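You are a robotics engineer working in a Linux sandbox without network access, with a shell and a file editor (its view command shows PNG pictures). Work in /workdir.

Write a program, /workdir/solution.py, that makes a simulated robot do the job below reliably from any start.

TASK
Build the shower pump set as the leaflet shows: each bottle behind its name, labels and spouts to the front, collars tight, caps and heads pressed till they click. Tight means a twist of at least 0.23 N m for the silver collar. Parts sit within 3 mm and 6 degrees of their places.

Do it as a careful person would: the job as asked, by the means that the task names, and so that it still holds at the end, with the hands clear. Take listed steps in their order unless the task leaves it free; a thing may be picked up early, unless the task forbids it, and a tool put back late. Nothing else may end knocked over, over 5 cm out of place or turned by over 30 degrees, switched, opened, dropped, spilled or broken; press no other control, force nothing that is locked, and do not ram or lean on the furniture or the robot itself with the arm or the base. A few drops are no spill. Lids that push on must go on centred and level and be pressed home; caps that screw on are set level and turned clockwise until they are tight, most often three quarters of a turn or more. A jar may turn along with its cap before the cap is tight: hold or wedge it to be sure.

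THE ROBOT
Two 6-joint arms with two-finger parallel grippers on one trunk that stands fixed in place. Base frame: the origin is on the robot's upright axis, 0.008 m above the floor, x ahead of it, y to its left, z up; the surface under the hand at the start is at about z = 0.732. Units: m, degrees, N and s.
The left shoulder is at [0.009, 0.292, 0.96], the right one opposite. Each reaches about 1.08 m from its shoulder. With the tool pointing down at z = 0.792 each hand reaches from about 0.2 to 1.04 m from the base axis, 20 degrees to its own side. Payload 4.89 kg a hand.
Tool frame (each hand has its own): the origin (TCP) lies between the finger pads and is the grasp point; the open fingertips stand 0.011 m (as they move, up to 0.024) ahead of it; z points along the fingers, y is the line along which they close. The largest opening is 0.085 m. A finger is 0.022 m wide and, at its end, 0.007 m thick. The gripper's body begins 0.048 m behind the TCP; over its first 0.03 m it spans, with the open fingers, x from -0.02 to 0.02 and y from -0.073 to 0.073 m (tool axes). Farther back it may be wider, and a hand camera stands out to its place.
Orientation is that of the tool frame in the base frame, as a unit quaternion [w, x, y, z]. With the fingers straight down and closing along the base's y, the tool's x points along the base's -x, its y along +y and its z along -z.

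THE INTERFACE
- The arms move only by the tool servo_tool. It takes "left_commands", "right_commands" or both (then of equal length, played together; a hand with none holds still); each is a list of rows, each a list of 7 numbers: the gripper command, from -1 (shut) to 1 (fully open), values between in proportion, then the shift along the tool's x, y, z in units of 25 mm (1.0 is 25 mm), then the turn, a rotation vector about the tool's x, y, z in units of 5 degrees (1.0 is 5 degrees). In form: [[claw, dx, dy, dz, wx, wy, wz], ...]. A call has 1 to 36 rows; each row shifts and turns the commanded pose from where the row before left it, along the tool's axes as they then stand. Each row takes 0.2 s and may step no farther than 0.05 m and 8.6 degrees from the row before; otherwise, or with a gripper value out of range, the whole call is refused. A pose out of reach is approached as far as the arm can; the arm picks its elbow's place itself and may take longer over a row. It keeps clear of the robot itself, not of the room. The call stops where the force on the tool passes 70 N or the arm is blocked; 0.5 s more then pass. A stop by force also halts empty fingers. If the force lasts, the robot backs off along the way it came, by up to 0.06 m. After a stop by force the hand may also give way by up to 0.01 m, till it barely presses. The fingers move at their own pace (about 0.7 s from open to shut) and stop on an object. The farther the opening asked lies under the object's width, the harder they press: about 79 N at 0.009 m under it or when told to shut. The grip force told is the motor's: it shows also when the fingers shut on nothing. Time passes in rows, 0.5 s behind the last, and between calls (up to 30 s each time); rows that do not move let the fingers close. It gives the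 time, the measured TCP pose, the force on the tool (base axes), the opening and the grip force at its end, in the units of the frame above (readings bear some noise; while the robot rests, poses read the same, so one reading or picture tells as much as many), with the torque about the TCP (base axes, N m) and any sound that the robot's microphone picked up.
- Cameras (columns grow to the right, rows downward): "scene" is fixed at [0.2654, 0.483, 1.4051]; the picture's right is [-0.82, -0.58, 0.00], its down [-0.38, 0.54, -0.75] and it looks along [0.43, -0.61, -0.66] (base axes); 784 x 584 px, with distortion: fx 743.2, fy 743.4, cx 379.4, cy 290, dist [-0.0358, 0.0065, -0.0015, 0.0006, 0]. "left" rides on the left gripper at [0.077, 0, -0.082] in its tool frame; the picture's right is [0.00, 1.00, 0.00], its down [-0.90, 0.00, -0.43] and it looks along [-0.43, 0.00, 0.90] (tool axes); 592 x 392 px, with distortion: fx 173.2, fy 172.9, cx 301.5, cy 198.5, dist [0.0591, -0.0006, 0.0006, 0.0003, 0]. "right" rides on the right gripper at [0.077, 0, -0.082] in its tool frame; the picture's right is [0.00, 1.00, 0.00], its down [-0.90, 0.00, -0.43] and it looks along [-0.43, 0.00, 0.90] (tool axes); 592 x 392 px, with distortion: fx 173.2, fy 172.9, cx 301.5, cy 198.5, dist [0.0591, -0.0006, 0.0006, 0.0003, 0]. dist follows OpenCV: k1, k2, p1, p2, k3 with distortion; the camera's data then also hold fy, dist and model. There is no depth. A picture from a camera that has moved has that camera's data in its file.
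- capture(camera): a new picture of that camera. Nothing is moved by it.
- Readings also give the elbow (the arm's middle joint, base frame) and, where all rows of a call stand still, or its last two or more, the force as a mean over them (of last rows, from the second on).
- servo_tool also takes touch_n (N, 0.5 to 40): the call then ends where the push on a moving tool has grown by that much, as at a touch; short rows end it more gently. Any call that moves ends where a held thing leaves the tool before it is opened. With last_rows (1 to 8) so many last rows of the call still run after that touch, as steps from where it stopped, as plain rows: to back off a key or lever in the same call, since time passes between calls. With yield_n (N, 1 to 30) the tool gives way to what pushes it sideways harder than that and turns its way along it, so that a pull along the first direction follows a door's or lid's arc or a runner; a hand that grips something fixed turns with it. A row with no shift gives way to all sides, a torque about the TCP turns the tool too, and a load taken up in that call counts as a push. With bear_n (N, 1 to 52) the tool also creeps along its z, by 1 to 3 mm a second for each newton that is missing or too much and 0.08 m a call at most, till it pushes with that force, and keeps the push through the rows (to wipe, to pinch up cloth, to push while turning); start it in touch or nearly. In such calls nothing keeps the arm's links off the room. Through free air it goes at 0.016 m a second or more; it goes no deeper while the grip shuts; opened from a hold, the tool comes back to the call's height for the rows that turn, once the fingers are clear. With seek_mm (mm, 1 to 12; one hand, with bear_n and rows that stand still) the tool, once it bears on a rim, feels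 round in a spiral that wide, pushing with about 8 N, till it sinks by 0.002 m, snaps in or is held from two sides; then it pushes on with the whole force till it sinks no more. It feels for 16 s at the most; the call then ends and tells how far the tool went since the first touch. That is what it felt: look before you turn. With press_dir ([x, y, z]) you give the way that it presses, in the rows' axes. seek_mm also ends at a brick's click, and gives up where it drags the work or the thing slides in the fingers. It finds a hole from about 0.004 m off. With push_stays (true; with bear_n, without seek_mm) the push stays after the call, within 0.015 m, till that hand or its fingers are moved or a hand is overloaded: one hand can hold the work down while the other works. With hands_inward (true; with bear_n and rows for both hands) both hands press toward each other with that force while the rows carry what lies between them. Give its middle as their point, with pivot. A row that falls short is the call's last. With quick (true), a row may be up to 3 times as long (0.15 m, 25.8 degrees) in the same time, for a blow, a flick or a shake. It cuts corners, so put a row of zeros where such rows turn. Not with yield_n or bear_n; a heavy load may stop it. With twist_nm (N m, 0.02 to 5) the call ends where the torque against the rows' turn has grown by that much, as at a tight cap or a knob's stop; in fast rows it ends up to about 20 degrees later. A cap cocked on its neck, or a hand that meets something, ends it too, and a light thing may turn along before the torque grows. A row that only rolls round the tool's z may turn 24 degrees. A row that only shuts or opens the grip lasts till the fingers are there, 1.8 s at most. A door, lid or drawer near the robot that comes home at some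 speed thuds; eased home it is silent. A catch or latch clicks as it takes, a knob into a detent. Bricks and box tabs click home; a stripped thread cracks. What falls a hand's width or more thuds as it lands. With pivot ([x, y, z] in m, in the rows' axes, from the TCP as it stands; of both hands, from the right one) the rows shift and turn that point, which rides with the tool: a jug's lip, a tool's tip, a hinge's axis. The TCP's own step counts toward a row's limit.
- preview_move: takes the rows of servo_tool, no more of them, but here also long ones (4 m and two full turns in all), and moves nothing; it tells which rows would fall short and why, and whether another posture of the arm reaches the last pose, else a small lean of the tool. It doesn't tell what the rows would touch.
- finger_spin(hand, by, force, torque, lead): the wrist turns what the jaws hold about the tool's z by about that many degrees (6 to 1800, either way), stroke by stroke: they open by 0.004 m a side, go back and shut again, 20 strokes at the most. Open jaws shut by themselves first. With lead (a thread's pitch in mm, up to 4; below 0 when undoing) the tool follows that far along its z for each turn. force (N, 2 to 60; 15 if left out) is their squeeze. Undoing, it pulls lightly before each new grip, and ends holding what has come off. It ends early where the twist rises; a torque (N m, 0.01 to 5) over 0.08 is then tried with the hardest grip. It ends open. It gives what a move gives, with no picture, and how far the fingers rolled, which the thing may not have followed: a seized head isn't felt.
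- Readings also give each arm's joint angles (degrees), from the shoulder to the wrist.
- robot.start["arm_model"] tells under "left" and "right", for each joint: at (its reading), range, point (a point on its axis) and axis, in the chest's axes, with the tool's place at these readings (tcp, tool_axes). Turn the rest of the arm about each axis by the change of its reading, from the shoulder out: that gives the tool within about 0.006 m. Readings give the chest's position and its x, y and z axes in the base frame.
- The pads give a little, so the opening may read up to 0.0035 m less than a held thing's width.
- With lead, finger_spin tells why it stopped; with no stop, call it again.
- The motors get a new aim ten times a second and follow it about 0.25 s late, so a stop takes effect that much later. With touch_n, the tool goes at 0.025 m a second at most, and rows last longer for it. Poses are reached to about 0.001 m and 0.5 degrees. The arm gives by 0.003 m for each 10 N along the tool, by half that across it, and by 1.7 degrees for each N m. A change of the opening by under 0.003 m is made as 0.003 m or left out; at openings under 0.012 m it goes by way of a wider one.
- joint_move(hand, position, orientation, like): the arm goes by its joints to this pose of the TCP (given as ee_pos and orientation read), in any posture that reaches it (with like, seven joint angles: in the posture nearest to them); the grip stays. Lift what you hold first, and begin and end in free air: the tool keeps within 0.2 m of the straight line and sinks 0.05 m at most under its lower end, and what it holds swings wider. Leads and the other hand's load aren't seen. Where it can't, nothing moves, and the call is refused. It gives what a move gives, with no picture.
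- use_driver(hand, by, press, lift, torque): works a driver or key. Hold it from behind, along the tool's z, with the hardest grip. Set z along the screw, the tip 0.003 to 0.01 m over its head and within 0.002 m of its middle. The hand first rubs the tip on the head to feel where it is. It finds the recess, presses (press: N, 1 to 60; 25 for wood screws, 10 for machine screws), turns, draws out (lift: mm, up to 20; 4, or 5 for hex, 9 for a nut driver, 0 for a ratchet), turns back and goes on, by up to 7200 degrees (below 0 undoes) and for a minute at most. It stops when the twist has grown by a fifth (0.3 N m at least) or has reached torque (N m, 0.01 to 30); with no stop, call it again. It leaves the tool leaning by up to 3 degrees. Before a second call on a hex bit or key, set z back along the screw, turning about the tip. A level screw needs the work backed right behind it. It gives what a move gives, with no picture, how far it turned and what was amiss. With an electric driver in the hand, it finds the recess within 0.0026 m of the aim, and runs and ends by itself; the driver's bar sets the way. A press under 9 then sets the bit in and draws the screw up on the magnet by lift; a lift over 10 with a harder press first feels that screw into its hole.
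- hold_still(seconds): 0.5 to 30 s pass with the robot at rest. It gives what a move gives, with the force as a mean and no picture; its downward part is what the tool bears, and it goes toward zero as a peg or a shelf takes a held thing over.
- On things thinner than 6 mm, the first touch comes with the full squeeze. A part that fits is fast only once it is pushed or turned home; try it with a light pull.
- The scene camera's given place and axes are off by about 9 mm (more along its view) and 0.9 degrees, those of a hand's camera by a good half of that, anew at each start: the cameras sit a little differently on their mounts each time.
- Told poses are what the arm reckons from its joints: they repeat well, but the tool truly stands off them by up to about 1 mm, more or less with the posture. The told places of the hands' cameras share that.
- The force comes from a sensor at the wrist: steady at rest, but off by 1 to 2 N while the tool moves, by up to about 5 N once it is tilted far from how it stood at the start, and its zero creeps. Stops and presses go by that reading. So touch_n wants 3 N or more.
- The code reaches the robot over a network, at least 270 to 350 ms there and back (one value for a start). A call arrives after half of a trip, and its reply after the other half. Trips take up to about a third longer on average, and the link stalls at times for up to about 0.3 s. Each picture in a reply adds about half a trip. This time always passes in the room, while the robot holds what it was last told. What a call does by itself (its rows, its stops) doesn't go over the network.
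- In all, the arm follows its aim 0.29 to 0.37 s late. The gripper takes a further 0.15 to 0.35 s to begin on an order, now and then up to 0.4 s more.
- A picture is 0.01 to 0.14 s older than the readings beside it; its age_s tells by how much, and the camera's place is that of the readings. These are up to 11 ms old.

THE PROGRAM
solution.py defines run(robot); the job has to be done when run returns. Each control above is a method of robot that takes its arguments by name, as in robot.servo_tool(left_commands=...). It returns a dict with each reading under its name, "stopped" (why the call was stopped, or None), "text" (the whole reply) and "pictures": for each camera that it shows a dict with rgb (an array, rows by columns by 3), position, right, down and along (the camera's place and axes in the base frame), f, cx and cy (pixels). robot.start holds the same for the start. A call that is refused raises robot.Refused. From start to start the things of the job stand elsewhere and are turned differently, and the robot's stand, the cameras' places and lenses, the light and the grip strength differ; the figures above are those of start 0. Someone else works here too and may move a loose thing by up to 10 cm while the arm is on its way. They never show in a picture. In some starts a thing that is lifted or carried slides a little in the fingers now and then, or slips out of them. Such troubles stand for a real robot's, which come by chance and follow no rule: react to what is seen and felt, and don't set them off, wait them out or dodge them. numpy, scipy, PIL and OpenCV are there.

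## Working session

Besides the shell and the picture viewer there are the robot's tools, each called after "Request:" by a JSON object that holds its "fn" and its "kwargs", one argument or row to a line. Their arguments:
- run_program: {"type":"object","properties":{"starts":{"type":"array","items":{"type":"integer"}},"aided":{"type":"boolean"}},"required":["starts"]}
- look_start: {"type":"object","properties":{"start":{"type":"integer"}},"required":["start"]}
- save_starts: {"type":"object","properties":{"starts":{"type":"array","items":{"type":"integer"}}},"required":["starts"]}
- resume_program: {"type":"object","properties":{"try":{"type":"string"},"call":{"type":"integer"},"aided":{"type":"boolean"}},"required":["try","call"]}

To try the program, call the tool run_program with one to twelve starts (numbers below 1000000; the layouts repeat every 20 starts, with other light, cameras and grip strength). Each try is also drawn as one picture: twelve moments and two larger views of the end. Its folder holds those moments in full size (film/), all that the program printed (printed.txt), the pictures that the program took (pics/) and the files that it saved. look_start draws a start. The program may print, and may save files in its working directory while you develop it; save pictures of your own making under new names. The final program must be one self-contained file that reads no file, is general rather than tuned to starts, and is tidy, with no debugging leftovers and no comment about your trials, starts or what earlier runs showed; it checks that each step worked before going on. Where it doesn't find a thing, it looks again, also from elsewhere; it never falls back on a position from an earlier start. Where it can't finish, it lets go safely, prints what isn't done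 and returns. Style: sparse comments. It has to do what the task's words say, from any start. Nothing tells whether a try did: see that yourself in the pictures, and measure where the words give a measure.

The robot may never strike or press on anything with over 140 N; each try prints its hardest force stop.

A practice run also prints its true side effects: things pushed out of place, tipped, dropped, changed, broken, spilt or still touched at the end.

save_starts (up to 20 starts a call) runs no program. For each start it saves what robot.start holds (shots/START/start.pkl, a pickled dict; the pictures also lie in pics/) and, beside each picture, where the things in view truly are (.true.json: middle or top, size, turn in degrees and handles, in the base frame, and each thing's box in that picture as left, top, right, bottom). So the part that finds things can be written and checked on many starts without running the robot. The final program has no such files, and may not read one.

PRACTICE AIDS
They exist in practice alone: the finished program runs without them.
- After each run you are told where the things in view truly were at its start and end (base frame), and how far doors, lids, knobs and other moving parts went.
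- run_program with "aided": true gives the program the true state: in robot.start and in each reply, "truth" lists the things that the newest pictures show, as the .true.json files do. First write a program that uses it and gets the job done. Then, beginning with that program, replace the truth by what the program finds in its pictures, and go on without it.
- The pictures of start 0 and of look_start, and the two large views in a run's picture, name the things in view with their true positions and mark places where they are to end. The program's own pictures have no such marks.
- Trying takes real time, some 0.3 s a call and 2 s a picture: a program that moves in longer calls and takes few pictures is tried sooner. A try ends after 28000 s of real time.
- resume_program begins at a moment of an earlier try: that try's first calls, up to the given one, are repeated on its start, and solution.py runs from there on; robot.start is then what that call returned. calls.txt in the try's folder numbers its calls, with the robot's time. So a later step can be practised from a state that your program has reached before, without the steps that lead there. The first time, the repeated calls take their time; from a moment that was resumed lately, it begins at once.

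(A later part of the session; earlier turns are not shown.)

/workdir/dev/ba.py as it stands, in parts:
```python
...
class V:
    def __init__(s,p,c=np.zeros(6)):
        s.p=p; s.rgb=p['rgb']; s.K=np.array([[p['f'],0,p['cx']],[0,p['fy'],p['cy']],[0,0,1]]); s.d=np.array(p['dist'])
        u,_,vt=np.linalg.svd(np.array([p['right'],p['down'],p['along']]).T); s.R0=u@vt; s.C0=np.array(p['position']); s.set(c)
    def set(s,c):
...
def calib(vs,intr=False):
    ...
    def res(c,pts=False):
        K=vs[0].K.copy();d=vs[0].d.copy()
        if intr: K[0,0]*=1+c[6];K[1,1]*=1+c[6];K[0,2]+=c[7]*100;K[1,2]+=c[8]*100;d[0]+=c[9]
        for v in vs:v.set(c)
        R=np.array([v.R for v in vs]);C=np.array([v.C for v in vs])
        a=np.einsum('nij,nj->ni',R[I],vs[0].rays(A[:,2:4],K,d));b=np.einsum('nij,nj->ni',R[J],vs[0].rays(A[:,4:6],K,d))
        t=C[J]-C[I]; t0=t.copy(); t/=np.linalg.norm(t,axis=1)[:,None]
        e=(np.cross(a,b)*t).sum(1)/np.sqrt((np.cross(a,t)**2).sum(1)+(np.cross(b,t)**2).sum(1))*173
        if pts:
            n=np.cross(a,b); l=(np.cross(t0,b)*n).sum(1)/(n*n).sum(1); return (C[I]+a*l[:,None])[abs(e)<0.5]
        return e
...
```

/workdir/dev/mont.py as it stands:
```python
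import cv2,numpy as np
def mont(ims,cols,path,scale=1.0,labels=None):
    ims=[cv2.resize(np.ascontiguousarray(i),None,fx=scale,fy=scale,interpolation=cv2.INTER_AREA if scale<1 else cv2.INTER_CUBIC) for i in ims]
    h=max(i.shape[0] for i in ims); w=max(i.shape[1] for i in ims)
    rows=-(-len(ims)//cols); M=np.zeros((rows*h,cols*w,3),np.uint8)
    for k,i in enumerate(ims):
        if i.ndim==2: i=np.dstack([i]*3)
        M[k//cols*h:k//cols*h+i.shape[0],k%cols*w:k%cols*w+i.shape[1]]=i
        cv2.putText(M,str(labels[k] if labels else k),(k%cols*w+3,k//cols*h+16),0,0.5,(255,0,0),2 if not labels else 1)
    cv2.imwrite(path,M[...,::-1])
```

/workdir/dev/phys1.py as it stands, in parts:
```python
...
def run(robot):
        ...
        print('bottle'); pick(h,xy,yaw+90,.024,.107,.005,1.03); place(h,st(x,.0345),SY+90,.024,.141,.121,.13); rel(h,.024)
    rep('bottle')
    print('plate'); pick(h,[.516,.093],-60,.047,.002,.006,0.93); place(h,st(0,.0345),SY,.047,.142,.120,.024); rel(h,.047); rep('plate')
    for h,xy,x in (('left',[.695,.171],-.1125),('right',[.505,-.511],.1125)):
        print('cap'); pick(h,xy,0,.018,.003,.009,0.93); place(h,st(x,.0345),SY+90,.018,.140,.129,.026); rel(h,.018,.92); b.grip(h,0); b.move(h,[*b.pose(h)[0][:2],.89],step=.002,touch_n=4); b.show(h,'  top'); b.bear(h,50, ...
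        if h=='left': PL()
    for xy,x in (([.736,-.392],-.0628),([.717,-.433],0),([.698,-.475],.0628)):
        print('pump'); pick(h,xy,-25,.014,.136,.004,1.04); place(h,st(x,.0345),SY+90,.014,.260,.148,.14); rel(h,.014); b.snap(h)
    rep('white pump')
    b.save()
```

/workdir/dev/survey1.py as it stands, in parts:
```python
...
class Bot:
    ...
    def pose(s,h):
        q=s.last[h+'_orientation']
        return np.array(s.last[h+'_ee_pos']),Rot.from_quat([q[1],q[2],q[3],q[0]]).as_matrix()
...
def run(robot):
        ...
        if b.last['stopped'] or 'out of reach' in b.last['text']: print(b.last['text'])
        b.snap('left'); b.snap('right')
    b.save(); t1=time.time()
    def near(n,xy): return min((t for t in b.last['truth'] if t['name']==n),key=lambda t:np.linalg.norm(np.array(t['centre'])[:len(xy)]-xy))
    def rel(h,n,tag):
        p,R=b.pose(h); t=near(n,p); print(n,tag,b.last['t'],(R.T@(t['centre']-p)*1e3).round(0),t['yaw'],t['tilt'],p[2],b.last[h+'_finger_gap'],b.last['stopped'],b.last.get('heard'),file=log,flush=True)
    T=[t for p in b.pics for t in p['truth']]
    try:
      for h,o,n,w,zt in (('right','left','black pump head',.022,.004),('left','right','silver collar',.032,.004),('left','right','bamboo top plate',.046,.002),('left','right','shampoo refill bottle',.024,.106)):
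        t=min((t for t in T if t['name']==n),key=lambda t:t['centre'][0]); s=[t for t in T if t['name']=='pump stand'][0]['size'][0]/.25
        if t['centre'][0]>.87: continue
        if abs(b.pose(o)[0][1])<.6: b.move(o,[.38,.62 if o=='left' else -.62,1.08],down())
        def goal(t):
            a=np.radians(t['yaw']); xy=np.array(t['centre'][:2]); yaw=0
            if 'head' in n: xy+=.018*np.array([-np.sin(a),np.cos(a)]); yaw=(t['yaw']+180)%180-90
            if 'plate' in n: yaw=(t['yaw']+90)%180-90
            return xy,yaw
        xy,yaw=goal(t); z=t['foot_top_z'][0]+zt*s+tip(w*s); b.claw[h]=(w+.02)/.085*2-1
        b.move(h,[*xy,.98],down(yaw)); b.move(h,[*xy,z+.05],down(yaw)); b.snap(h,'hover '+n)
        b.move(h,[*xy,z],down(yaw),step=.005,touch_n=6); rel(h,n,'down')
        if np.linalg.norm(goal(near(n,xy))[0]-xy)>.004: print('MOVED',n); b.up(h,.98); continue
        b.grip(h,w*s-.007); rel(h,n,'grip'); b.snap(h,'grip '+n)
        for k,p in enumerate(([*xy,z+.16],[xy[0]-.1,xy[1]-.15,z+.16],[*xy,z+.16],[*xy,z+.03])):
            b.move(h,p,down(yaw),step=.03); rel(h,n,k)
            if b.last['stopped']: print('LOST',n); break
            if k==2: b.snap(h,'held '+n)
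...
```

```bash
mkdir -p /workdir/src; cd /workdir; cat > src/a_shapes.py <<'E'
"""Builds the shower pump set: finds the parts with the hand cameras and fits them in the leaflet's order."""
import functools
import itertools

import cv2
import numpy as np
from scipy.optimize import least_squares
from scipy.spatial import ConvexHull, cKDTree
from scipy.spatial.transform import Rotation

MM = 0.001
UP = np.array([0.0, 0.0, 1.0])
SIDES = {'left': 1, 'right': -1}


def turn(degrees, axis=UP):
    return Rotation.from_rotvec(np.radians(degrees) * np.asarray(axis, float)).as_matrix()


def unit(v):
    return v / np.maximum(np.linalg.norm(v, axis=-1, keepdims=True), 1e-12)


def wrap(degrees):
    return (degrees + 180) % 360 - 180


def heading(v):
    return np.degrees(np.arctan2(v[1], v[0]))


class Pose:
    def __init__(self, p=(0, 0, 0), R=np.eye(3)):
        self.p, self.R = np.array(p, float), R

    def __matmul__(self, other):
        return Pose(self.p + self.R @ other.p, self.R @ other.R)

    def inverse(self):
        return Pose(-self.p @ self.R, self.R.T)

    def to_world(self, points):
        return points @ self.R.T + self.p

    def to_local(self, points):
        return (points - self.p) @ self.R

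    def shifted(self, by):
        return Pose(self.p + by, self.R)

    def raised(self, by):
        return self.shifted(by * UP)

    def nudged(self, twist):
        return self @ Pose(twist[:3], Rotation.from_rotvec(twist[3:]).as_matrix())

    @property
    def yaw(self):
        return heading(self.R[:, 0])

    @property
    def tilt(self):
        return np.degrees(np.arccos(np.clip(self.R[2, 2], -1, 1)))


# Shapes, in mm for a set of nominal size. The front of every part is its -y side.

def oblong(half_x, half_y, z, corner=0.0, x=0.0, y=0.0):
    n = 6 if corner else 1
    angle = (np.arange(4 * n) + 0.5) * np.pi / (2 * n)
    way = np.c_[np.cos(angle), np.sin(angle)]
    flat = np.sign(way) * [half_x - corner, half_y - corner] + way * corner / np.cos(angle[0]) + [x, y]
    return np.c_[flat, np.full(4 * n, z)]


def circle(radius, z, x=0.0, y=0.0):
    return oblong(radius, radius, z, radius, x, y)


def block(half_x, half_y, bottom, top, **place):
    return np.r_[oblong(half_x, half_y, bottom, **place), oblong(half_x, half_y, top, **place)]


def lathe(*profile, **place):
    return np.vstack([circle(radius, z, **place) for radius, z in profile])


def front_patch(half_x, bottom, top, y, x=0.0):
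    return oblong(half_x, (top - bottom) / 2, y, x=x, y=(top + bottom) / 2)[:, [0, 2, 1]]


class Shape:
    """Convex pieces and outlines drawn on their faces, sampled as edge points."""

    def __init__(self, pieces, outlines=(), spacing=2.5):
        self.pieces = [piece * MM for piece in pieces]
        self.corners = np.vstack(self.pieces)
        self.planes, edges = [], []
        for piece in self.pieces:
            hull = ConvexHull(piece)
            self.planes.append(np.unique(hull.equations.round(6), axis=0))
            normals = hull.equations[:, :3]
            for face, k in np.ndindex(hull.neighbors.shape):
                other = hull.neighbors[face, k]
                bend = normals[face] @ normals[other]
                if face < other and bend < 0.9999:
                    edges.append((*piece[np.delete(hull.simplices[face], k)], normals[face], normals[other], bend < 0.6))
        for line in outlines:
            normal = unit(np.cross(line[1] - line[0], line[2] - line[1]))
            edges += [(a * MM, b * MM, normal, normal, True) for a, b in zip(line, np.roll(line, -1, axis=0))]
        rows = []
        for a, b, left, right, sharp in edges:
            length = np.linalg.norm(b - a)
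            n = max(1, round(length / (spacing * MM)))
            rows += [(*a + (b - a) * (i + 0.5) / n, *(b - a) / n, *left, *right, sharp) for i in range(n)]
        rows = np.array(rows)
        self.points, self.steps, self.left, self.right = np.hsplit(rows[:, :12], 4)
        self.sharp = rows[:, 12] > 0


SLOT_X, POST_X, ROW_Y, RECESS_Y = (-62, 0, 62), (-111, 111), 34, -36
RACK_X = (-45, 0, 45)
SHAPES = {
    'stand': Shape([block(125, 34, 0, 17.5, y=-32), block(125, 32, 0, 33.5, y=ROW_Y)]
                   + [lathe((5.5, 33.5), (5.5, 114), x=x, y=ROW_Y) for x in POST_X]
                   + [lathe((4, 114), (4, 135), x=x, y=ROW_Y) for x in POST_X],
                   [oblong(25, 25, 33.5, x=x, y=ROW_Y) for x in SLOT_X] + [oblong(96, 22, 17.5, y=RECESS_Y)], 4),
    'tray': Shape([block(95, 21, 0, 17, corner=5)], spacing=4),
    'grate': Shape([block(90.5, 16.5, 0, 4), lathe((7, 4), (7, 24))],
                   [oblong(3.5, 12, 4, x=14.4 * (k - 5.5)) for k in range(12)], 4),
    'bottle': Shape([np.r_[block(24, 24, 0, 96, corner=6), circle(12, 104)], lathe((12, 104), (12, 124))],
                    [circle(9.5, 124)], 4),
    'plate': Shape([block(125, 23, 0, 10)], [circle(13.5, 10, x) for x in SLOT_X] + [circle(4.5, 10, x) for x in POST_X], 4),
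    'cap': Shape([lathe((9.2, 0), (9.2, 14), (7.5, 18), (4, 20.6))]),
    'pump': Shape([lathe((11.5, 0), (11.5, 2)), lathe((7, 2), (7, 29)), lathe((3.6, 29), (3.6, 38)),
                   lathe((6.5, -29), (6.5, 0)), lathe((2.7, -110), (2.7, -29))]),
    'collar': Shape([lathe((16, 0), (16, 16))], [circle(7.75, 16)]),
    'head': Shape([lathe((11, 0), (11, 20)), block(3.75, 18, 12, 19, y=-28)]),
    'rack': Shape([block(70, 20, 117, 126)], spacing=4),
}


class Thing:
    def __init__(self, kind, pose, scale):
        self.kind, self.name, self.shape, self.pose, self.scale = kind, kind, SHAPES[kind], pose, scale

    def to_world(self, points):
        return self.pose.to_world(np.asarray(points) * self.scale)

    def to_local(self, points):
        return self.pose.to_local(points) / self.scale

    @property
    def corners(self):
        return self.to_world(self.shape.corners)

    def edges(self, eye):
        """Points on the contours and creases that face the eye, and the steps between them."""
        shape = self.shape
        sight = self.to_local(eye) - shape.points
        left, right = (sight * shape.left).sum(1) > 0, (sight * shape.right).sum(1) > 0
        shown = np.where(shape.sharp, left | right, left ^ right)
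        return self.to_world(shape.points[shown]), shape.steps[shown] @ self.pose.R.T * self.scale

    def hides(self, points, eye, margin):
        start, end = self.to_local(points), self.to_local(eye)
        hidden = np.zeros(len(points), bool)
        way = unit(start - end)
        for piece, planes in zip(self.shape.pieces, self.shape.planes):
            middle = piece.mean(0) - end
            radius = np.linalg.norm(np.ptp(piece, axis=0)) * 0.6 + margin
            near = np.flatnonzero(middle @ middle - (way @ middle) ** 2 < radius ** 2)
            if len(near):
                a = start[near] @ planes[:, :3].T + planes[:, 3] - margin
                b = planes[:, :3] @ end + planes[:, 3] - margin
                cut = a / (a - b + 1e-12)
                enter, leave = np.where(a > b, cut, 0).max(1), np.where(a > b, 1, cut).min(1)
                hidden[near] |= np.maximum(enter, 0) < np.minimum(leave, 1)
        return hidden
E
cat > src/b_vision.py <<'E'


def fingertip(gap):
    """How far the fingertips stand ahead of the TCP."""
    return -0.03315 + np.sqrt(0.05715 ** 2 - (gap / 2 - 0.0058) ** 2)


def hand_boxes(gap):
    """The hand as boxes (x0, x1, y0, y1, z0, z1) in tool axes, each mirrored in y."""
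    pad, tip = gap / 2 / MM, fingertip(gap) / MM
    elbow = 62 + pad / 4
    boxes = [(-11.5, 11.5, pad, pad + 7.5, tip - 38, tip), (-7.5, 7.5, pad + 7, pad + 14, tip - 38, tip - 6),
             (-16, 16, pad - 2, pad + 24, -48, tip - 38), (-19.5, 19.5, pad - 8, pad + 13, -48, tip - 42),
             (-19.5, 19.5, 0, 44, -107, -48), (-14, 14, 0, (pad + 28 + elbow) / 2, -60, tip - 54),
             (-14, 14, 0, elbow + 1, -97, -52), (-39, 39, 0, 39, -200, -107), (-57, -30, 0, 25, -125, -86),
             (39, 105, 0, 15, -130, -78), (-65, 65, 0, 65, -300, -182)]
    return np.array(boxes) * MM


# Seeing

class View:
    """A hand camera's picture. `mount` corrects the told camera pose and is shared by that camera's views."""

    def __init__(self, picture, mount, tool, gap):
        self.rgb, self.mount, self.tool, self.gap = np.asarray(picture['rgb']), mount, tool, gap
        u, _, vt = np.linalg.svd(np.array([picture['right'], picture['down'], picture['along']]).T)
        self.told = Pose(picture['position'], u @ vt)
        self.focal = np.array([picture['f'], picture.get('fy', picture['f'])])
        self.centre = np.array([picture['cx'], picture['cy']])
        self.dist = np.array(picture.get('dist', np.zeros(5)), float)

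    @property
    def camera(self):
        return self.told.nudged(self.mount)

    def project(self, points):
        q = self.camera.to_local(points)
        depth = np.maximum(q[..., 2], 1e-4)
        x, y = q[..., 0] / depth, q[..., 1] / depth
        r2 = x * x + y * y
        k1, k2, p1, p2, k3 = self.dist
        grow = r2 * (k1 + r2 * (k2 + r2 * k3))
        bend = np.stack([x * grow + 2 * p1 * x * y + p2 * (r2 + 2 * x * x),
                         y * grow + 2 * p2 * x * y + p1 * (r2 + 2 * y * y)], -1)
        return (np.stack([x, y], -1) + bend * (r2 < 7)[..., None]) * self.focal + self.centre

    def rays(self, pixels):
        plain = ((pixels - self.centre) / self.focal).reshape(-1, 1, 2)
        flat = cv2.undistortPointsIter(plain, np.eye(3), self.dist, None, None, (3, 30, 1e-6))[:, 0]
        return unit(np.c_[flat, np.ones(len(flat))])

    @functools.cached_property
    def open_area(self):
        """1 where the hand doesn't block the picture."""
        mask = np.zeros(self.rgb.shape[:2], np.uint8)
        mask[2:-2, 2:-2] = 1
        for box, side in itertools.product(hand_boxes(self.gap)[:7], (1, -1)):
            corners = np.array(list(itertools.product(box[0:2], box[2:4] * side, box[4:6])))
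            pixels = np.clip(self.project(self.tool.to_world(corners)), -3000, 3000)
            cv2.fillConvexPoly(mask, cv2.convexHull(pixels.round().astype(np.int32)), 0)
        return cv2.erode(mask, np.ones((5, 5), np.uint8)).astype(np.float32)

    @functools.cached_property
    def slopes(self):
        smooth = cv2.GaussianBlur(self.rgb.astype(np.float32), (0, 0), 0.6)
        return [cv2.Scharr(smooth, -1, dx, 1 - dx, scale=1 / 32) for dx in (1, 0)]


def sample(image, pixels):
    return cv2.remap(image, pixels.astype(np.float32), None, cv2.INTER_LINEAR)


def grid(area, z, step):
    x, y = np.meshgrid(np.arange(area[0], area[1], step), np.arange(area[2], area[3], step))
    return np.dstack([x, y, np.full(x.shape, z)])


def calibrate(views, table):
    """Sets one camera's mount from features matched between its views; returns where the features lie."""
    step, found = 1.5 * MM, []
    for view in views:
        x, y = view.tool.p[:2]
        points = grid((x - 0.42, x + 0.42, y - 0.42, y + 0.42), table, step)
        pixels = view.project(points)
        grey = cv2.cvtColor(sample(view.rgb, pixels), cv2.COLOR_RGB2GRAY)
        mask = sample(cv2.erode(view.open_area, np.ones((21, 21), np.uint8)), pixels).astype(np.uint8)
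        keys, notes = cv2.SIFT_create(2000, contrastThreshold=0.005).detectAndCompute(grey, mask)
        spots = points[0, 0] + step * np.array([(*key.pt, 0) for key in keys])
        found.append((spots, view.rays(view.project(spots)), notes))
        del view.open_area
    pairs = []
    for i, j in itertools.combinations(range(len(views)), 2):
        near = cv2.batchDistance(found[i][0].astype('f'), found[j][0].astype('f'), cv2.CV_32F, normType=cv2.NORM_L2, K=0)[0] < 0.05 if 0 else None
        for best, second in cv2.BFMatcher().knnMatch(found[i][2], found[j][2], k=2):
            a, b = best.queryIdx, best.trainIdx
            if best.distance < 0.8 * second.distance and np.linalg.norm(found[i][0][a] - found[j][0][b]) < 0.06:
                pairs.append((i, j, found[i][1][a], found[j][1][b]))
    first, second, rays_a, rays_b = map(np.array, zip(*pairs))

    def meet(mount):
        cameras = [view.told.nudged(mount) for view in views]
        R, eye = np.array([c.R for c in cameras]), np.array([c.p for c in cameras])
        a, b = np.einsum('nij,nj->ni', R[first], rays_a), np.einsum('nij,nj->ni', R[second], rays_b)
        base, across = eye[second] - eye[first], np.cross(a, b)
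        miss = (across * base).sum(1) / np.sqrt((np.cross(a, base) ** 2 + np.cross(b, base) ** 2).sum(1))
        depth = (np.cross(base, b) * across).sum(1) / (across ** 2).sum(1)
        return miss * views[0].focal[0], eye[first] + a * depth[:, None]

    mount, spread = views[0].mount, np.repeat([0.02, 0.04], 3)
    for slack in (3, 1, 0.3):
        mount[:] = least_squares(lambda m: np.r_[meet(m)[0], m / spread], mount, loss='cauchy', f_scale=slack, x_scale=0.01).x
    miss, points = meet(mount)
    return points[abs(miss) < 0.5]
E
cat > dev/load.py <<'E'
import glob,pickle,sys,types,numpy as np,cv2,time
sys.path.insert(0,'/workdir/dev')
from mont import mont
src=''.join(open(f).read() for f in sorted(glob.glob('/workdir/src/[a-z]_*.py')))
open('/workdir/dev/sol.py','w').write(src)
import sol
from sol import *
STARTS=list(range(20,40))
def pics(s): return pickle.load(open(glob.glob(f'/workdir/runs/01[57]_start{s}/pics.pkl')[0],'rb'))
def views(P,mounts=None,gap=.085):
    mounts=mounts or {h:np.zeros(6) for h in SIDES}
    V=[View(p,mounts[p['cam']],Pose(*p['pose']),p.get('gap',gap)) for p in P]
    for v,p in zip(V,P): v.hand=p['cam']
    return V,mounts
KIND={'pump stand':'stand','black drip tray':'tray','drip grate':'grate','white pump':'pump','bamboo top plate':'plate','silver collar':'collar','black pump head':'head','post cap':'cap'}
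def true_things(P):
    T=[]
    for p in P:
        for t in p['truth']:
            if 'centre' in t and not any(u['name']==t['name'] and np.linalg.norm(np.subtract(u['centre'],t['centre']))<.004 for u in T): T.append(t)
    return T
def as_things(T,s=None):
    st=[t for t in T if t['name']=='pump stand']
    if s is None: s=(st[0]['size'][0]+st[0]['size'][1])/.382
    out=[]
    for t in T:
        k='bottle' if 'bottle' in t['name'] else KIND.get(t['name'])
        if not k: continue
        R=turn(t['yaw']); p=np.array([*t['centre'][:2],t['foot_top_z'][0]])
        if k=='head': p+=R[:,1]*.018*s
        if k=='pump': p[2]+=.11*s
        th=Thing(k,Pose(p,R),s); th.name=t['name']; out.append(th)
    return out,s,(st[0]['foot_top_z'][0] if st else None)
E
cat > dev/t_cal.py <<'E'
from load import *
out={}
for s in STARTS:
    P=pics(s)[:12]; V,M=views(P); T=true_things(P); th,sc,z=as_things(T); t=time.time(); line=f'{s} s={sc:.3f} z={z} {set(t["name"] for t in T if "bottle" not in t["name"])-set(KIND)}'
    for h in SIDES:
        X=calibrate([v for v in V if v.hand==h],.74); Z=X[:,2]
        hh,b=np.histogram(Z,np.arange(.71,.78,.001)); hh=np.convolve(hh,np.ones(3),'same'); zz=b[hh.argmax()]
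        line+=f' | {len(X)} {hh.max():.0f} {(M[h][:3]*1e3).round(1)} {np.degrees(M[h][3:]).round(1)} dz {(np.median(Z[abs(Z-zz)<.003])-z)*1e3:.1f}'
    print(line,round(time.time()-t,1)); out[s]=M
pickle.dump(out,open('dev/mounts.pkl','wb'))
E
python3 dev/t_cal.py
```

```text
20 s=1.013 z=0.732 set() | 132 41 [2.3 2.  0.7] [0.2 0.1 0.1] dz -4.1 | 359 29 [  3.3  -0.9 -24.5] [ 0.3 -0.4 -0.1] dz 13.6 1.9
21 s=0.984 z=0.745 set() | 127 12 [ 1.8  0.6 -0.6] [-0.5  0.3 -0.2] dz 0.4 | 183 44 [-4.5 -0.3 -0.4] [ 0.2 -0.1  0.3] dz -3.8 1.9
22 s=1.045 z=0.75 set() | 200 25 [-1.4 -5.1 -1.9] [-0.3 -0.2 -0.2] dz -2.6 | 66 13 [2.1 8.6 1.1] [ 0.2 -0.3 -0.3] dz 6.6 1.9
23 s=1.050 z=0.746 set() | 163 24 [-0.8  8.   0.8] [-0.4 -0.1  0.2] dz 10.9 | 129 27 [-0.9 -2.8 -2.5] [-0.4  0.  -0.3] dz 9.0 1.9
24 s=1.065 z=0.735 set() | 191 33 [1.7 3.8 2.1] [ 0.2  0.  -0.3] dz 0.3 | 236 44 [-1.1 -3.6 -2.9] [-0.3 -0.2 -0.1] dz 7.4 1.6
25 s=0.974 z=0.734 set() | 214 31 [5.9 2.1 0.4] [ 0.4 -0.4 -0. ] dz 15.6 | 142 26 [3.3 1.7 0.9] [-0.3 -0.4  0.2] dz 6.9 1.6
26 s=1.039 z=0.75 set() | 95 19 [1.4 3.1 1.7] [ 0.2 -0.2 -0.1] dz 0.5 | 308 147 [2.2 4.4 2.6] [-0.1  0.  -0.5] dz 10.2 1.9
27 s=0.961 z=0.739 set() | 148 30 [ 3.9 -3.  -1. ] [-0.3  0.1  0.1] dz 6.5 | 287 133 [-3.7 -7.2 -0.1] [-0.   0.3  0.4] dz -3.1 1.9
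28 s=0.961 z=0.73 set() | 475 213 [4.9 2.7 1.1] [-0.4 -0.   0.2] dz -0.8 | 329 44 [ 1.2 -1.  -3. ] [-0.1  0.2  0.2] dz 2.7 2.0
29 s=0.940 z=0.744 set() | 123 24 [ 1.9 -0.3  0.5] [0.  0.2 0.1] dz -1.0 | 240 29 [ 3.4  0.9 -4.8] [-0.4  0.2  0. ] dz -1.0 1.7
30 s=0.987 z=0.749 set() | 109 39 [-1.8 -2.3  0.3] [ 0.  -0.  -0.2] dz -3.7 | 183 30 [ 3.7 -0.9  1.6] [-0.6  0.4 -0.1] dz 1.9 1.9
31 s=1.000 z=0.746 set() | 137 15 [-5.4 -0.1 -0.2] [0.1 0.3 0.2] dz 8.6 | 129 13 [ 3.8 -1.4 -0.6] [-0.  -0.6 -0.1] dz 9.0 2.0
32 s=0.961 z=0.737 set() | 60 23 [ 5.7 -4.4 -1.3] [-0.2 -0.3  0.2] dz -0.2 | 209 25 [ 2.2 -2.2 -1.5] [ 0.  -0.2  0.4] dz 20.1 2.2
33 s=0.940 z=0.737 set() | 173 99 [ 6.6 -3.3 -0.9] [ 0.5 -0.4 -0.1] dz -7.6 | 281 45 [-0.2  0.3 -0.4] [ 0.4  0.4 -0.3] dz 6.1 1.9
34 s=0.937 z=0.747 set() | 85 21 [0.9 9.7 1.8] [ 0.7  0.  -0.4] dz 13.8 | 98 14 [-7.3  7.   0.8] [-0.2  0.3  0.6] dz 18.1 1.7
35 s=1.047 z=0.74 set() | 67 19 [0.7 2.6 1.3] [-0.4  0.2  0.3] dz 4.5 | 229 24 [-2.4 -7.5 -1.4] [ 0.2  0.  -0.3] dz -2.1 1.8
36 s=1.021 z=0.742 set() | 69 24 [-2.   5.8  1.4] [ 0.6  0.2 -0.1] dz 17.6 | 269 40 [-1.9 -7.7 -2.9] [-0.1  0.6 -0.5] dz -20.3 2.0
37 s=0.955 z=0.746 set() | 107 20 [2.1 9.9 1.1] [-0.1 -0.4 -0.4] dz 12.9 | 197 31 [  6.7 -10.4   0. ] [-0.3 -0.1 -0.3] dz 2.3 2.0
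38 s=0.984 z=0.743 set() | 79 14 [-3.4  2.7  1.1] [-0.5 -0.1  0.4] dz 9.6 | 179 33 [0.  0.4 0.1] [ 0.4 -0.2  0.1] dz -1.6 1.7
39 s=0.927 z=0.734 set() | 209 69 [3.1 0.4 0.4] [-0.8 -0.7  0.3] dz 1.6 | 311 129 [3.1 5.3 1.2] [-0.1 -0.4 -0.1] dz 1.8 1.9
```

```bash
cd /workdir; cp src/b_vision.py dev/old_sift.py; python3 - <<'E'
s=open('src/b_vision.py').read()
s=s[:s.index('def calibrate')]+'''class Match:
    """One thing's visible edge points in one view, and the picture's edges along each point's normal."""
    OFFSETS = np.arange(-12, 12.1, 0.5)

    def __init__(self, thing, view, others=()):
        eye = view.camera.p
        points, steps = thing.edges(eye)
        shown = sample(view.open_area, view.project(points)[None])[0] > 0.99
        for other in {thing, *others}:
            if shown.any():
                shown[shown] = ~other.hides(points[shown], eye, -0.3 * MM if other is thing else MM)
        self.measure(view, points[shown], steps[shown])

    def measure(self, view, points, steps):
        self.points, self.pull, self.weight = points, np.zeros((0, 3)), np.zeros(0)
        self.peaks = self.trust = np.zeros((0, 5))
        if not len(points):
            return
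        pixels = view.project(points)
        rates = np.stack([view.project(points + 1e-5 * axis) - pixels for axis in np.eye(3)], 1) / 1e-5
        along = np.einsum('nk,nkj->nj', steps, rates)
        normal = unit(along[:, ::-1] * [1, -1])
        self.pull = np.einsum('nkj,nj->nk', rates, normal)
        self.weight = np.minimum(np.linalg.norm(along, axis=1) / 4, 1)
        spots = pixels[:, None] + self.OFFSETS[:, None] * normal[:, None]
        gx, gy = (sum(sample(slope, spots + k * along[:, None]) for k in (-0.35, 0, 0.35)) / 3 for slope in view.slopes)
        nx, ny = normal.T[:, :, None, None]
        across, aside = np.linalg.norm(gx * nx + gy * ny, axis=2), np.linalg.norm(gx * ny - gy * nx, axis=2)
        before, here, after = across[:, :-2], across[:, 1:-1], across[:, 2:]
        strength = np.maximum(here - 1.5 * aside[:, 1:-1], 0) * (here > before) * (here >= after)
        place = self.OFFSETS[1:-1] + 0.25 * np.clip((after - before) / np.maximum(2 * here - before - after, 1e-6), -1, 1)
        best = np.argsort(-strength, axis=1)[:, :5]
        self.peaks, strength = np.take_along_axis(place, best, 1), np.take_along_axis(strength, best, 1)
        self.trust = strength ** 2 / (strength ** 2 + 25) * np.sqrt(strength / (strength[:, :1] + 1e-6))

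    def rates(self, frame):
        """Pixels moved along each normal for each unit of a twist in that frame."""
        return np.c_[self.pull @ frame.R, np.cross(self.points - frame.p, self.pull) @ frame.R]

    @property
    def hits(self):
        return self.weight @ (self.trust * np.exp(-0.5 * self.peaks ** 2)).max(1)


def settle(matches, rates, so_far, search):
    """The step, in units of the prior's spread, that best lays the edge points on edges."""
    peaks, trust, weight = (np.concatenate([getattr(m, key) for m in matches]) for key in ('peaks', 'trust', 'weight'))

    def closeness(step, blur):
        return trust * np.exp(-0.5 * ((peaks - (rates @ step)[:, None]) / blur) ** 2)

    def merit(step, blur):
        return weight @ closeness(step, blur).max(1) - 0.3 * ((so_far + step) ** 2).sum()

    def descend(step):
        for blur in (2, 1.6, 1.3, 1, 0.8, 0.7, 0.6, 0.6)[0 if search else 3:]:
            share = closeness(step, blur)
            share *= (weight / (share.sum(1) + 0.1))[:, None]
            step = np.linalg.solve(rates.T * share.sum(1) @ rates + 0.5 * np.eye(len(step)),
                                   rates.T @ (share * peaks).sum(1) - 0.5 * so_far)
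        return step

    guesses = np.random.default_rng(0).normal(size=(search, len(so_far)))
    starts = [0 * so_far] + sorted(guesses, key=lambda step: -merit(step, 1.5))[:4]
    return max(map(descend, starts), key=lambda step: merit(step, 0.8))


def spread(x=0.0, y=0.0, z=0.0, roll=0.0, pitch=0.0, yaw=0.0):
    return np.r_[np.array([x, y, z]) * MM, np.radians([roll, pitch, yaw])]


def fit(group, views, others, slack, frame=None):
    """Moves a rigid group of things onto its edges in the views; returns the share of its edges that was found."""
    frame, total = frame or group[0].pose, np.zeros(6)
    for search in (200, 0):
        matches = [Match(thing, view, others) for thing in group for view in views]
        if sum(m.weight.sum() for m in matches) < 3:
            return 0.0
        step = settle(matches, np.vstack([m.rates(frame) for m in matches]) * slack, total, search)
        total += step
        change = frame.nudged(step * slack) @ frame.inverse()
        frame = change @ frame
        for thing in group:
            thing.pose = change @ thing.pose
    return sum(m.hits for m in matches) / sum(m.weight.sum() for m in matches)
'''
open('src/b_vision.py','w').write(s)
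E
cat >> dev/load.py <<'E'
def overlay(v,things,k=2,crop=None,others=None):
    im=cv2.resize(v.rgb,None,fx=k,fy=k,interpolation=cv2.INTER_CUBIC)
    for t in things:
        m=Match(t,v,things if others is None else others)
        if not len(m.points): continue
        good=(m.trust*np.exp(-.5*m.peaks**2)).max(1)>.4
        for (x,y),g in zip((v.project(m.points)+.5)*k-.5,good): cv2.circle(im,(int(x*16),int(y*16)),10 if k<4 else 16,(0,255,0) if g else (255,0,0),-1,cv2.LINE_AA,4)
    if crop is not None:
        c,r=crop; x,y=((v.project(c)+.5)*k).astype(int); r*=k
        im=cv2.getRectSubPix(im,(2*r,2*r),(float(x)-.5,float(y)-.5))
    return im
def truth_cal(V,M,th,free=.5,rounds=(50,1,0,0)):
    n=len(th); sl=np.r_[np.tile(spread(free,free,0,0,0,free),n),np.tile(spread(4,4,4,.4,.4,.4),2),.002]; tot=np.zeros(len(sl))
    for search in rounds:
        ms=[];J=[]
        for v in V:
            v.__dict__.pop('open_area',None)
            for i,t in enumerate(th):
                m=Match(t,v,th); r=np.zeros((len(m.points),len(sl))); r[:,6*i:6*i+6]=m.rates(t.pose); k=6*n+6*(v.hand=='right')
                r[:,k:k+6]=-m.rates(v.camera); r[:,-1]=(m.pull*(m.points-t.pose.p)).sum(1); ms.append(m);J.append(r)
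        st=settle(ms,np.vstack(J)*sl,tot,min(search,1)); tot+=st; st=st*sl
        for i,t in enumerate(th): t.pose=t.pose.nudged(st[6*i:6*i+6]); t.scale*=1+st[-1]
        M['left']+=st[6*n:6*n+6];M['right']+=st[6*n+6:-1]
    return sum(m.hits for m in ms)/sum(m.weight.sum() for m in ms)
E
cat > dev/t_fit.py <<'E'
from load import *
P=pickle.load(open('dev/geo0.pkl','rb'))[:33]; M=pickle.load(open('dev/cal0.pkl','rb')); V,M=views(P,M); th,sc,z=as_things(true_things(P[:20]))
print(len(th),sc,z,{h:(m*1e3).round(1) for h,m in M.items()}); t=time.time()
V=[v for i,v in enumerate(V) if i not in(17,29,30)]
print(truth_cal(V,M,th),time.time()-t,th[0].scale,{h:(m*1e3).round(1) for h,m in M.items()})
pickle.dump((M,[(t.kind,t.pose.p,t.pose.R,t.scale) for t in th]),open('dev/fit0.pkl','wb'))
mont([overlay(v,th,1) for v in V],6,'pics/m.png',.55)
for s in (20,21,22,23):
    p=pics(s)[0]; t,R=p['pose']; print(R.T@(p['position']-t),R.T@p['along'],p['f'],p['cx'],p['dist'])
E
python3 dev/t_fit.py
```

```text
16 1.013089005235602 0.732 {'right': array([ 5. ,  3.6, -3.2, -1.5, -3.4,  0.1]), 'left': array([ 4.8, -1.1, -1.4,  9. ,  7.6, -3.6])}
0.579131782845771 6.3050377368927 1.0112016945483309 {'right': array([ 4.7,  3.8, -3.3, -0.7, -1.5, -0.7]), 'left': array([ 4.3, -2.2,  0.5,  8.6,  8.8, -2.7])}
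[ 0.07769864 -0.0007554  -0.0811    ] [-0.43159774  0.0015632   0.902     ] 173.2 301.5 [ 0.0591 -0.0006  0.0006  0.0003  0.    ]
[ 0.0776 -0.0003 -0.0808] [-4.292e-01  1.000e-04  9.032e-01] 173.2 301.5 [ 0.0591 -0.0006  0.0006  0.0003  0.    ]
[ 7.74000058e-02  5.79998840e-06 -8.02999942e-02] [-0.43210534 -0.00313959  0.90189466] 173.2 301.5 [ 0.0591 -0.0006  0.0006  0.0003  0.    ]
[ 0.0776 -0.0005 -0.0812] [-4.288e-01 -2.000e-04  9.033e-01] 173.2 301.5 [ 0.0591 -0.0006  0.0006  0.0003  0.    ]
```

View /workdir/pics/m.png

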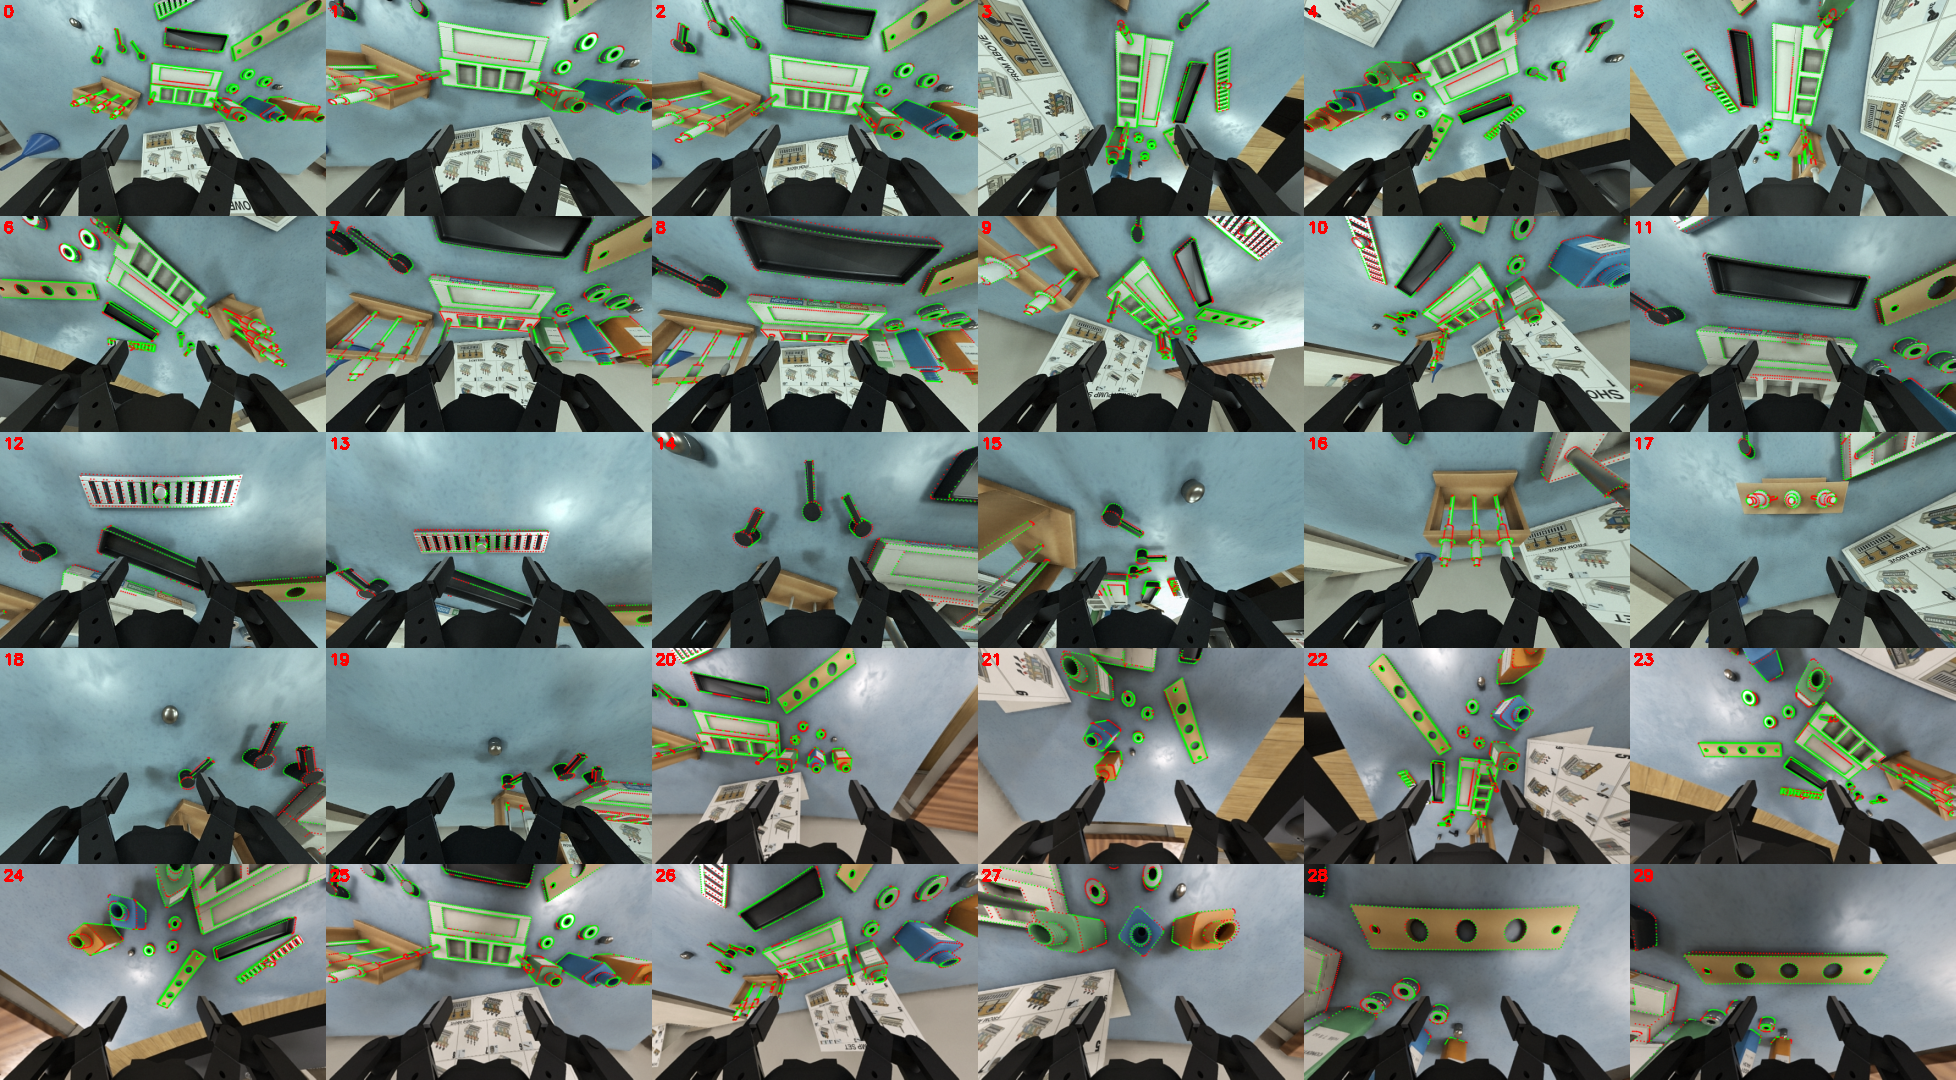

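```bash
cd /workdir; cat >> dev/load.py <<'E'
def geo0():
    P=pickle.load(open('/workdir/dev/geo0.pkl','rb'))[:33]; M,T=pickle.load(open('/workdir/dev/fit0.pkl','rb')); V,M=views(P,M)
    return [v for i,v in enumerate(V) if i not in(17,29,30)],M,[Thing(k,Pose(p,R),s) for k,p,R,s in T]
def rect(v,t,o,ex,ey,x0,x1,y0,y1,res,tick=10):
    xs=np.arange(x0,x1,res); ys=np.arange(y1,y0,-res)
    X=t.to_world((np.array(o)+xs[None,:,None]*np.array(ex)+ys[:,None,None]*np.array(ey))*MM)
    im=cv2.remap(v.rgb,v.project(X).astype('f'),None,cv2.INTER_CUBIC); im=(255*(im/255.)**.75).astype(np.uint8)
    for a in range(int(np.ceil(x0/tick))*tick,int(x1),tick):
        x=int(round((a-x0)/res)); im[::6,x:x+1]=(255,0,255); cv2.putText(im,str(a),(x,im.shape[0]-3),0,.33,(255,255,0))
    for a in range(int(np.ceil(y0/tick))*tick,int(y1),tick):
        y=int(round((y1-a)/res)); im[y:y+1,::6]=(255,0,255); cv2.putText(im,str(a),(0,y),0,.33,(255,255,0))
    return im
def side(v,t,r,z0,z1,res,o=(0,0,0),tick=10):
    d=t.to_local(v.camera.p)-np.array(o)*MM; return rect(v,t,o,unit(np.array([-d[1],d[0],0])),UP,-r,r,z0,z1,res,tick)
E
cat > dev/t1.py <<'E'
from load import *
V,M,th=geo0(); K=lambda k:[t for t in th if t.kind==k]
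X,Y=(1,0,0),(0,1,0)
pm=sorted(K('pump'),key=lambda t:t.pose.p[1])[1]
a=[rect(V[12],K('grate')[0],(0,0,4),X,Y,-100,100,-25,25,.22),rect(V[13],K('grate')[0],(0,0,4),X,Y,-100,100,-25,25,.22),rect(V[11],K('tray')[0],(0,0,17),X,Y,-100,100,-25,25,.22),rect(V[17],pm,(0,0,0),X,Y,-100,100,-25,25,.22)]
mont(a,2,'pics/a.png')
b=[rect(V[1],th[0],(0,0,17.5),X,Y,-135,135,-75,10,.3),rect(V[5],th[0],(0,0,17.5),X,Y,-135,135,-75,10,.3),rect(V[1],th[0],(0,0,33.5),X,Y,-135,135,-10,75,.3),rect(V[5],th[0],(0,0,33.5),X,Y,-135,135,-10,75,.3)]
mont(b,2,'pics/b.png')
c=[rect(V[16],pm,(0,0,0),X,UP,-85,85,-150,50,.33),side(V[25],K('bottle')[1],45,-20,140,.27),side(V[7],K('bottle')[1],45,-20,140,.27),side(V[7],th[0],25,20,150,.22,(111,34,0)),side(V[7],th[0],25,20,150,.22,(-111,34,0))]
h=max(i.shape[0] for i in c); c=np.hstack([np.pad(i,((0,h-i.shape[0]),(0,0),(0,0))) for i in c])[...,::-1]
L=[cv2.imread('pics/a.png'),cv2.imread('pics/b.png'),c]; w=max(i.shape[1] for i in L)
cv2.imwrite('pics/m.png',np.vstack([np.pad(i,((0,0),(0,w-i.shape[1]),(0,0))) for i in L]))
E
python3 dev/t1.py
```

```text
(no output)
```

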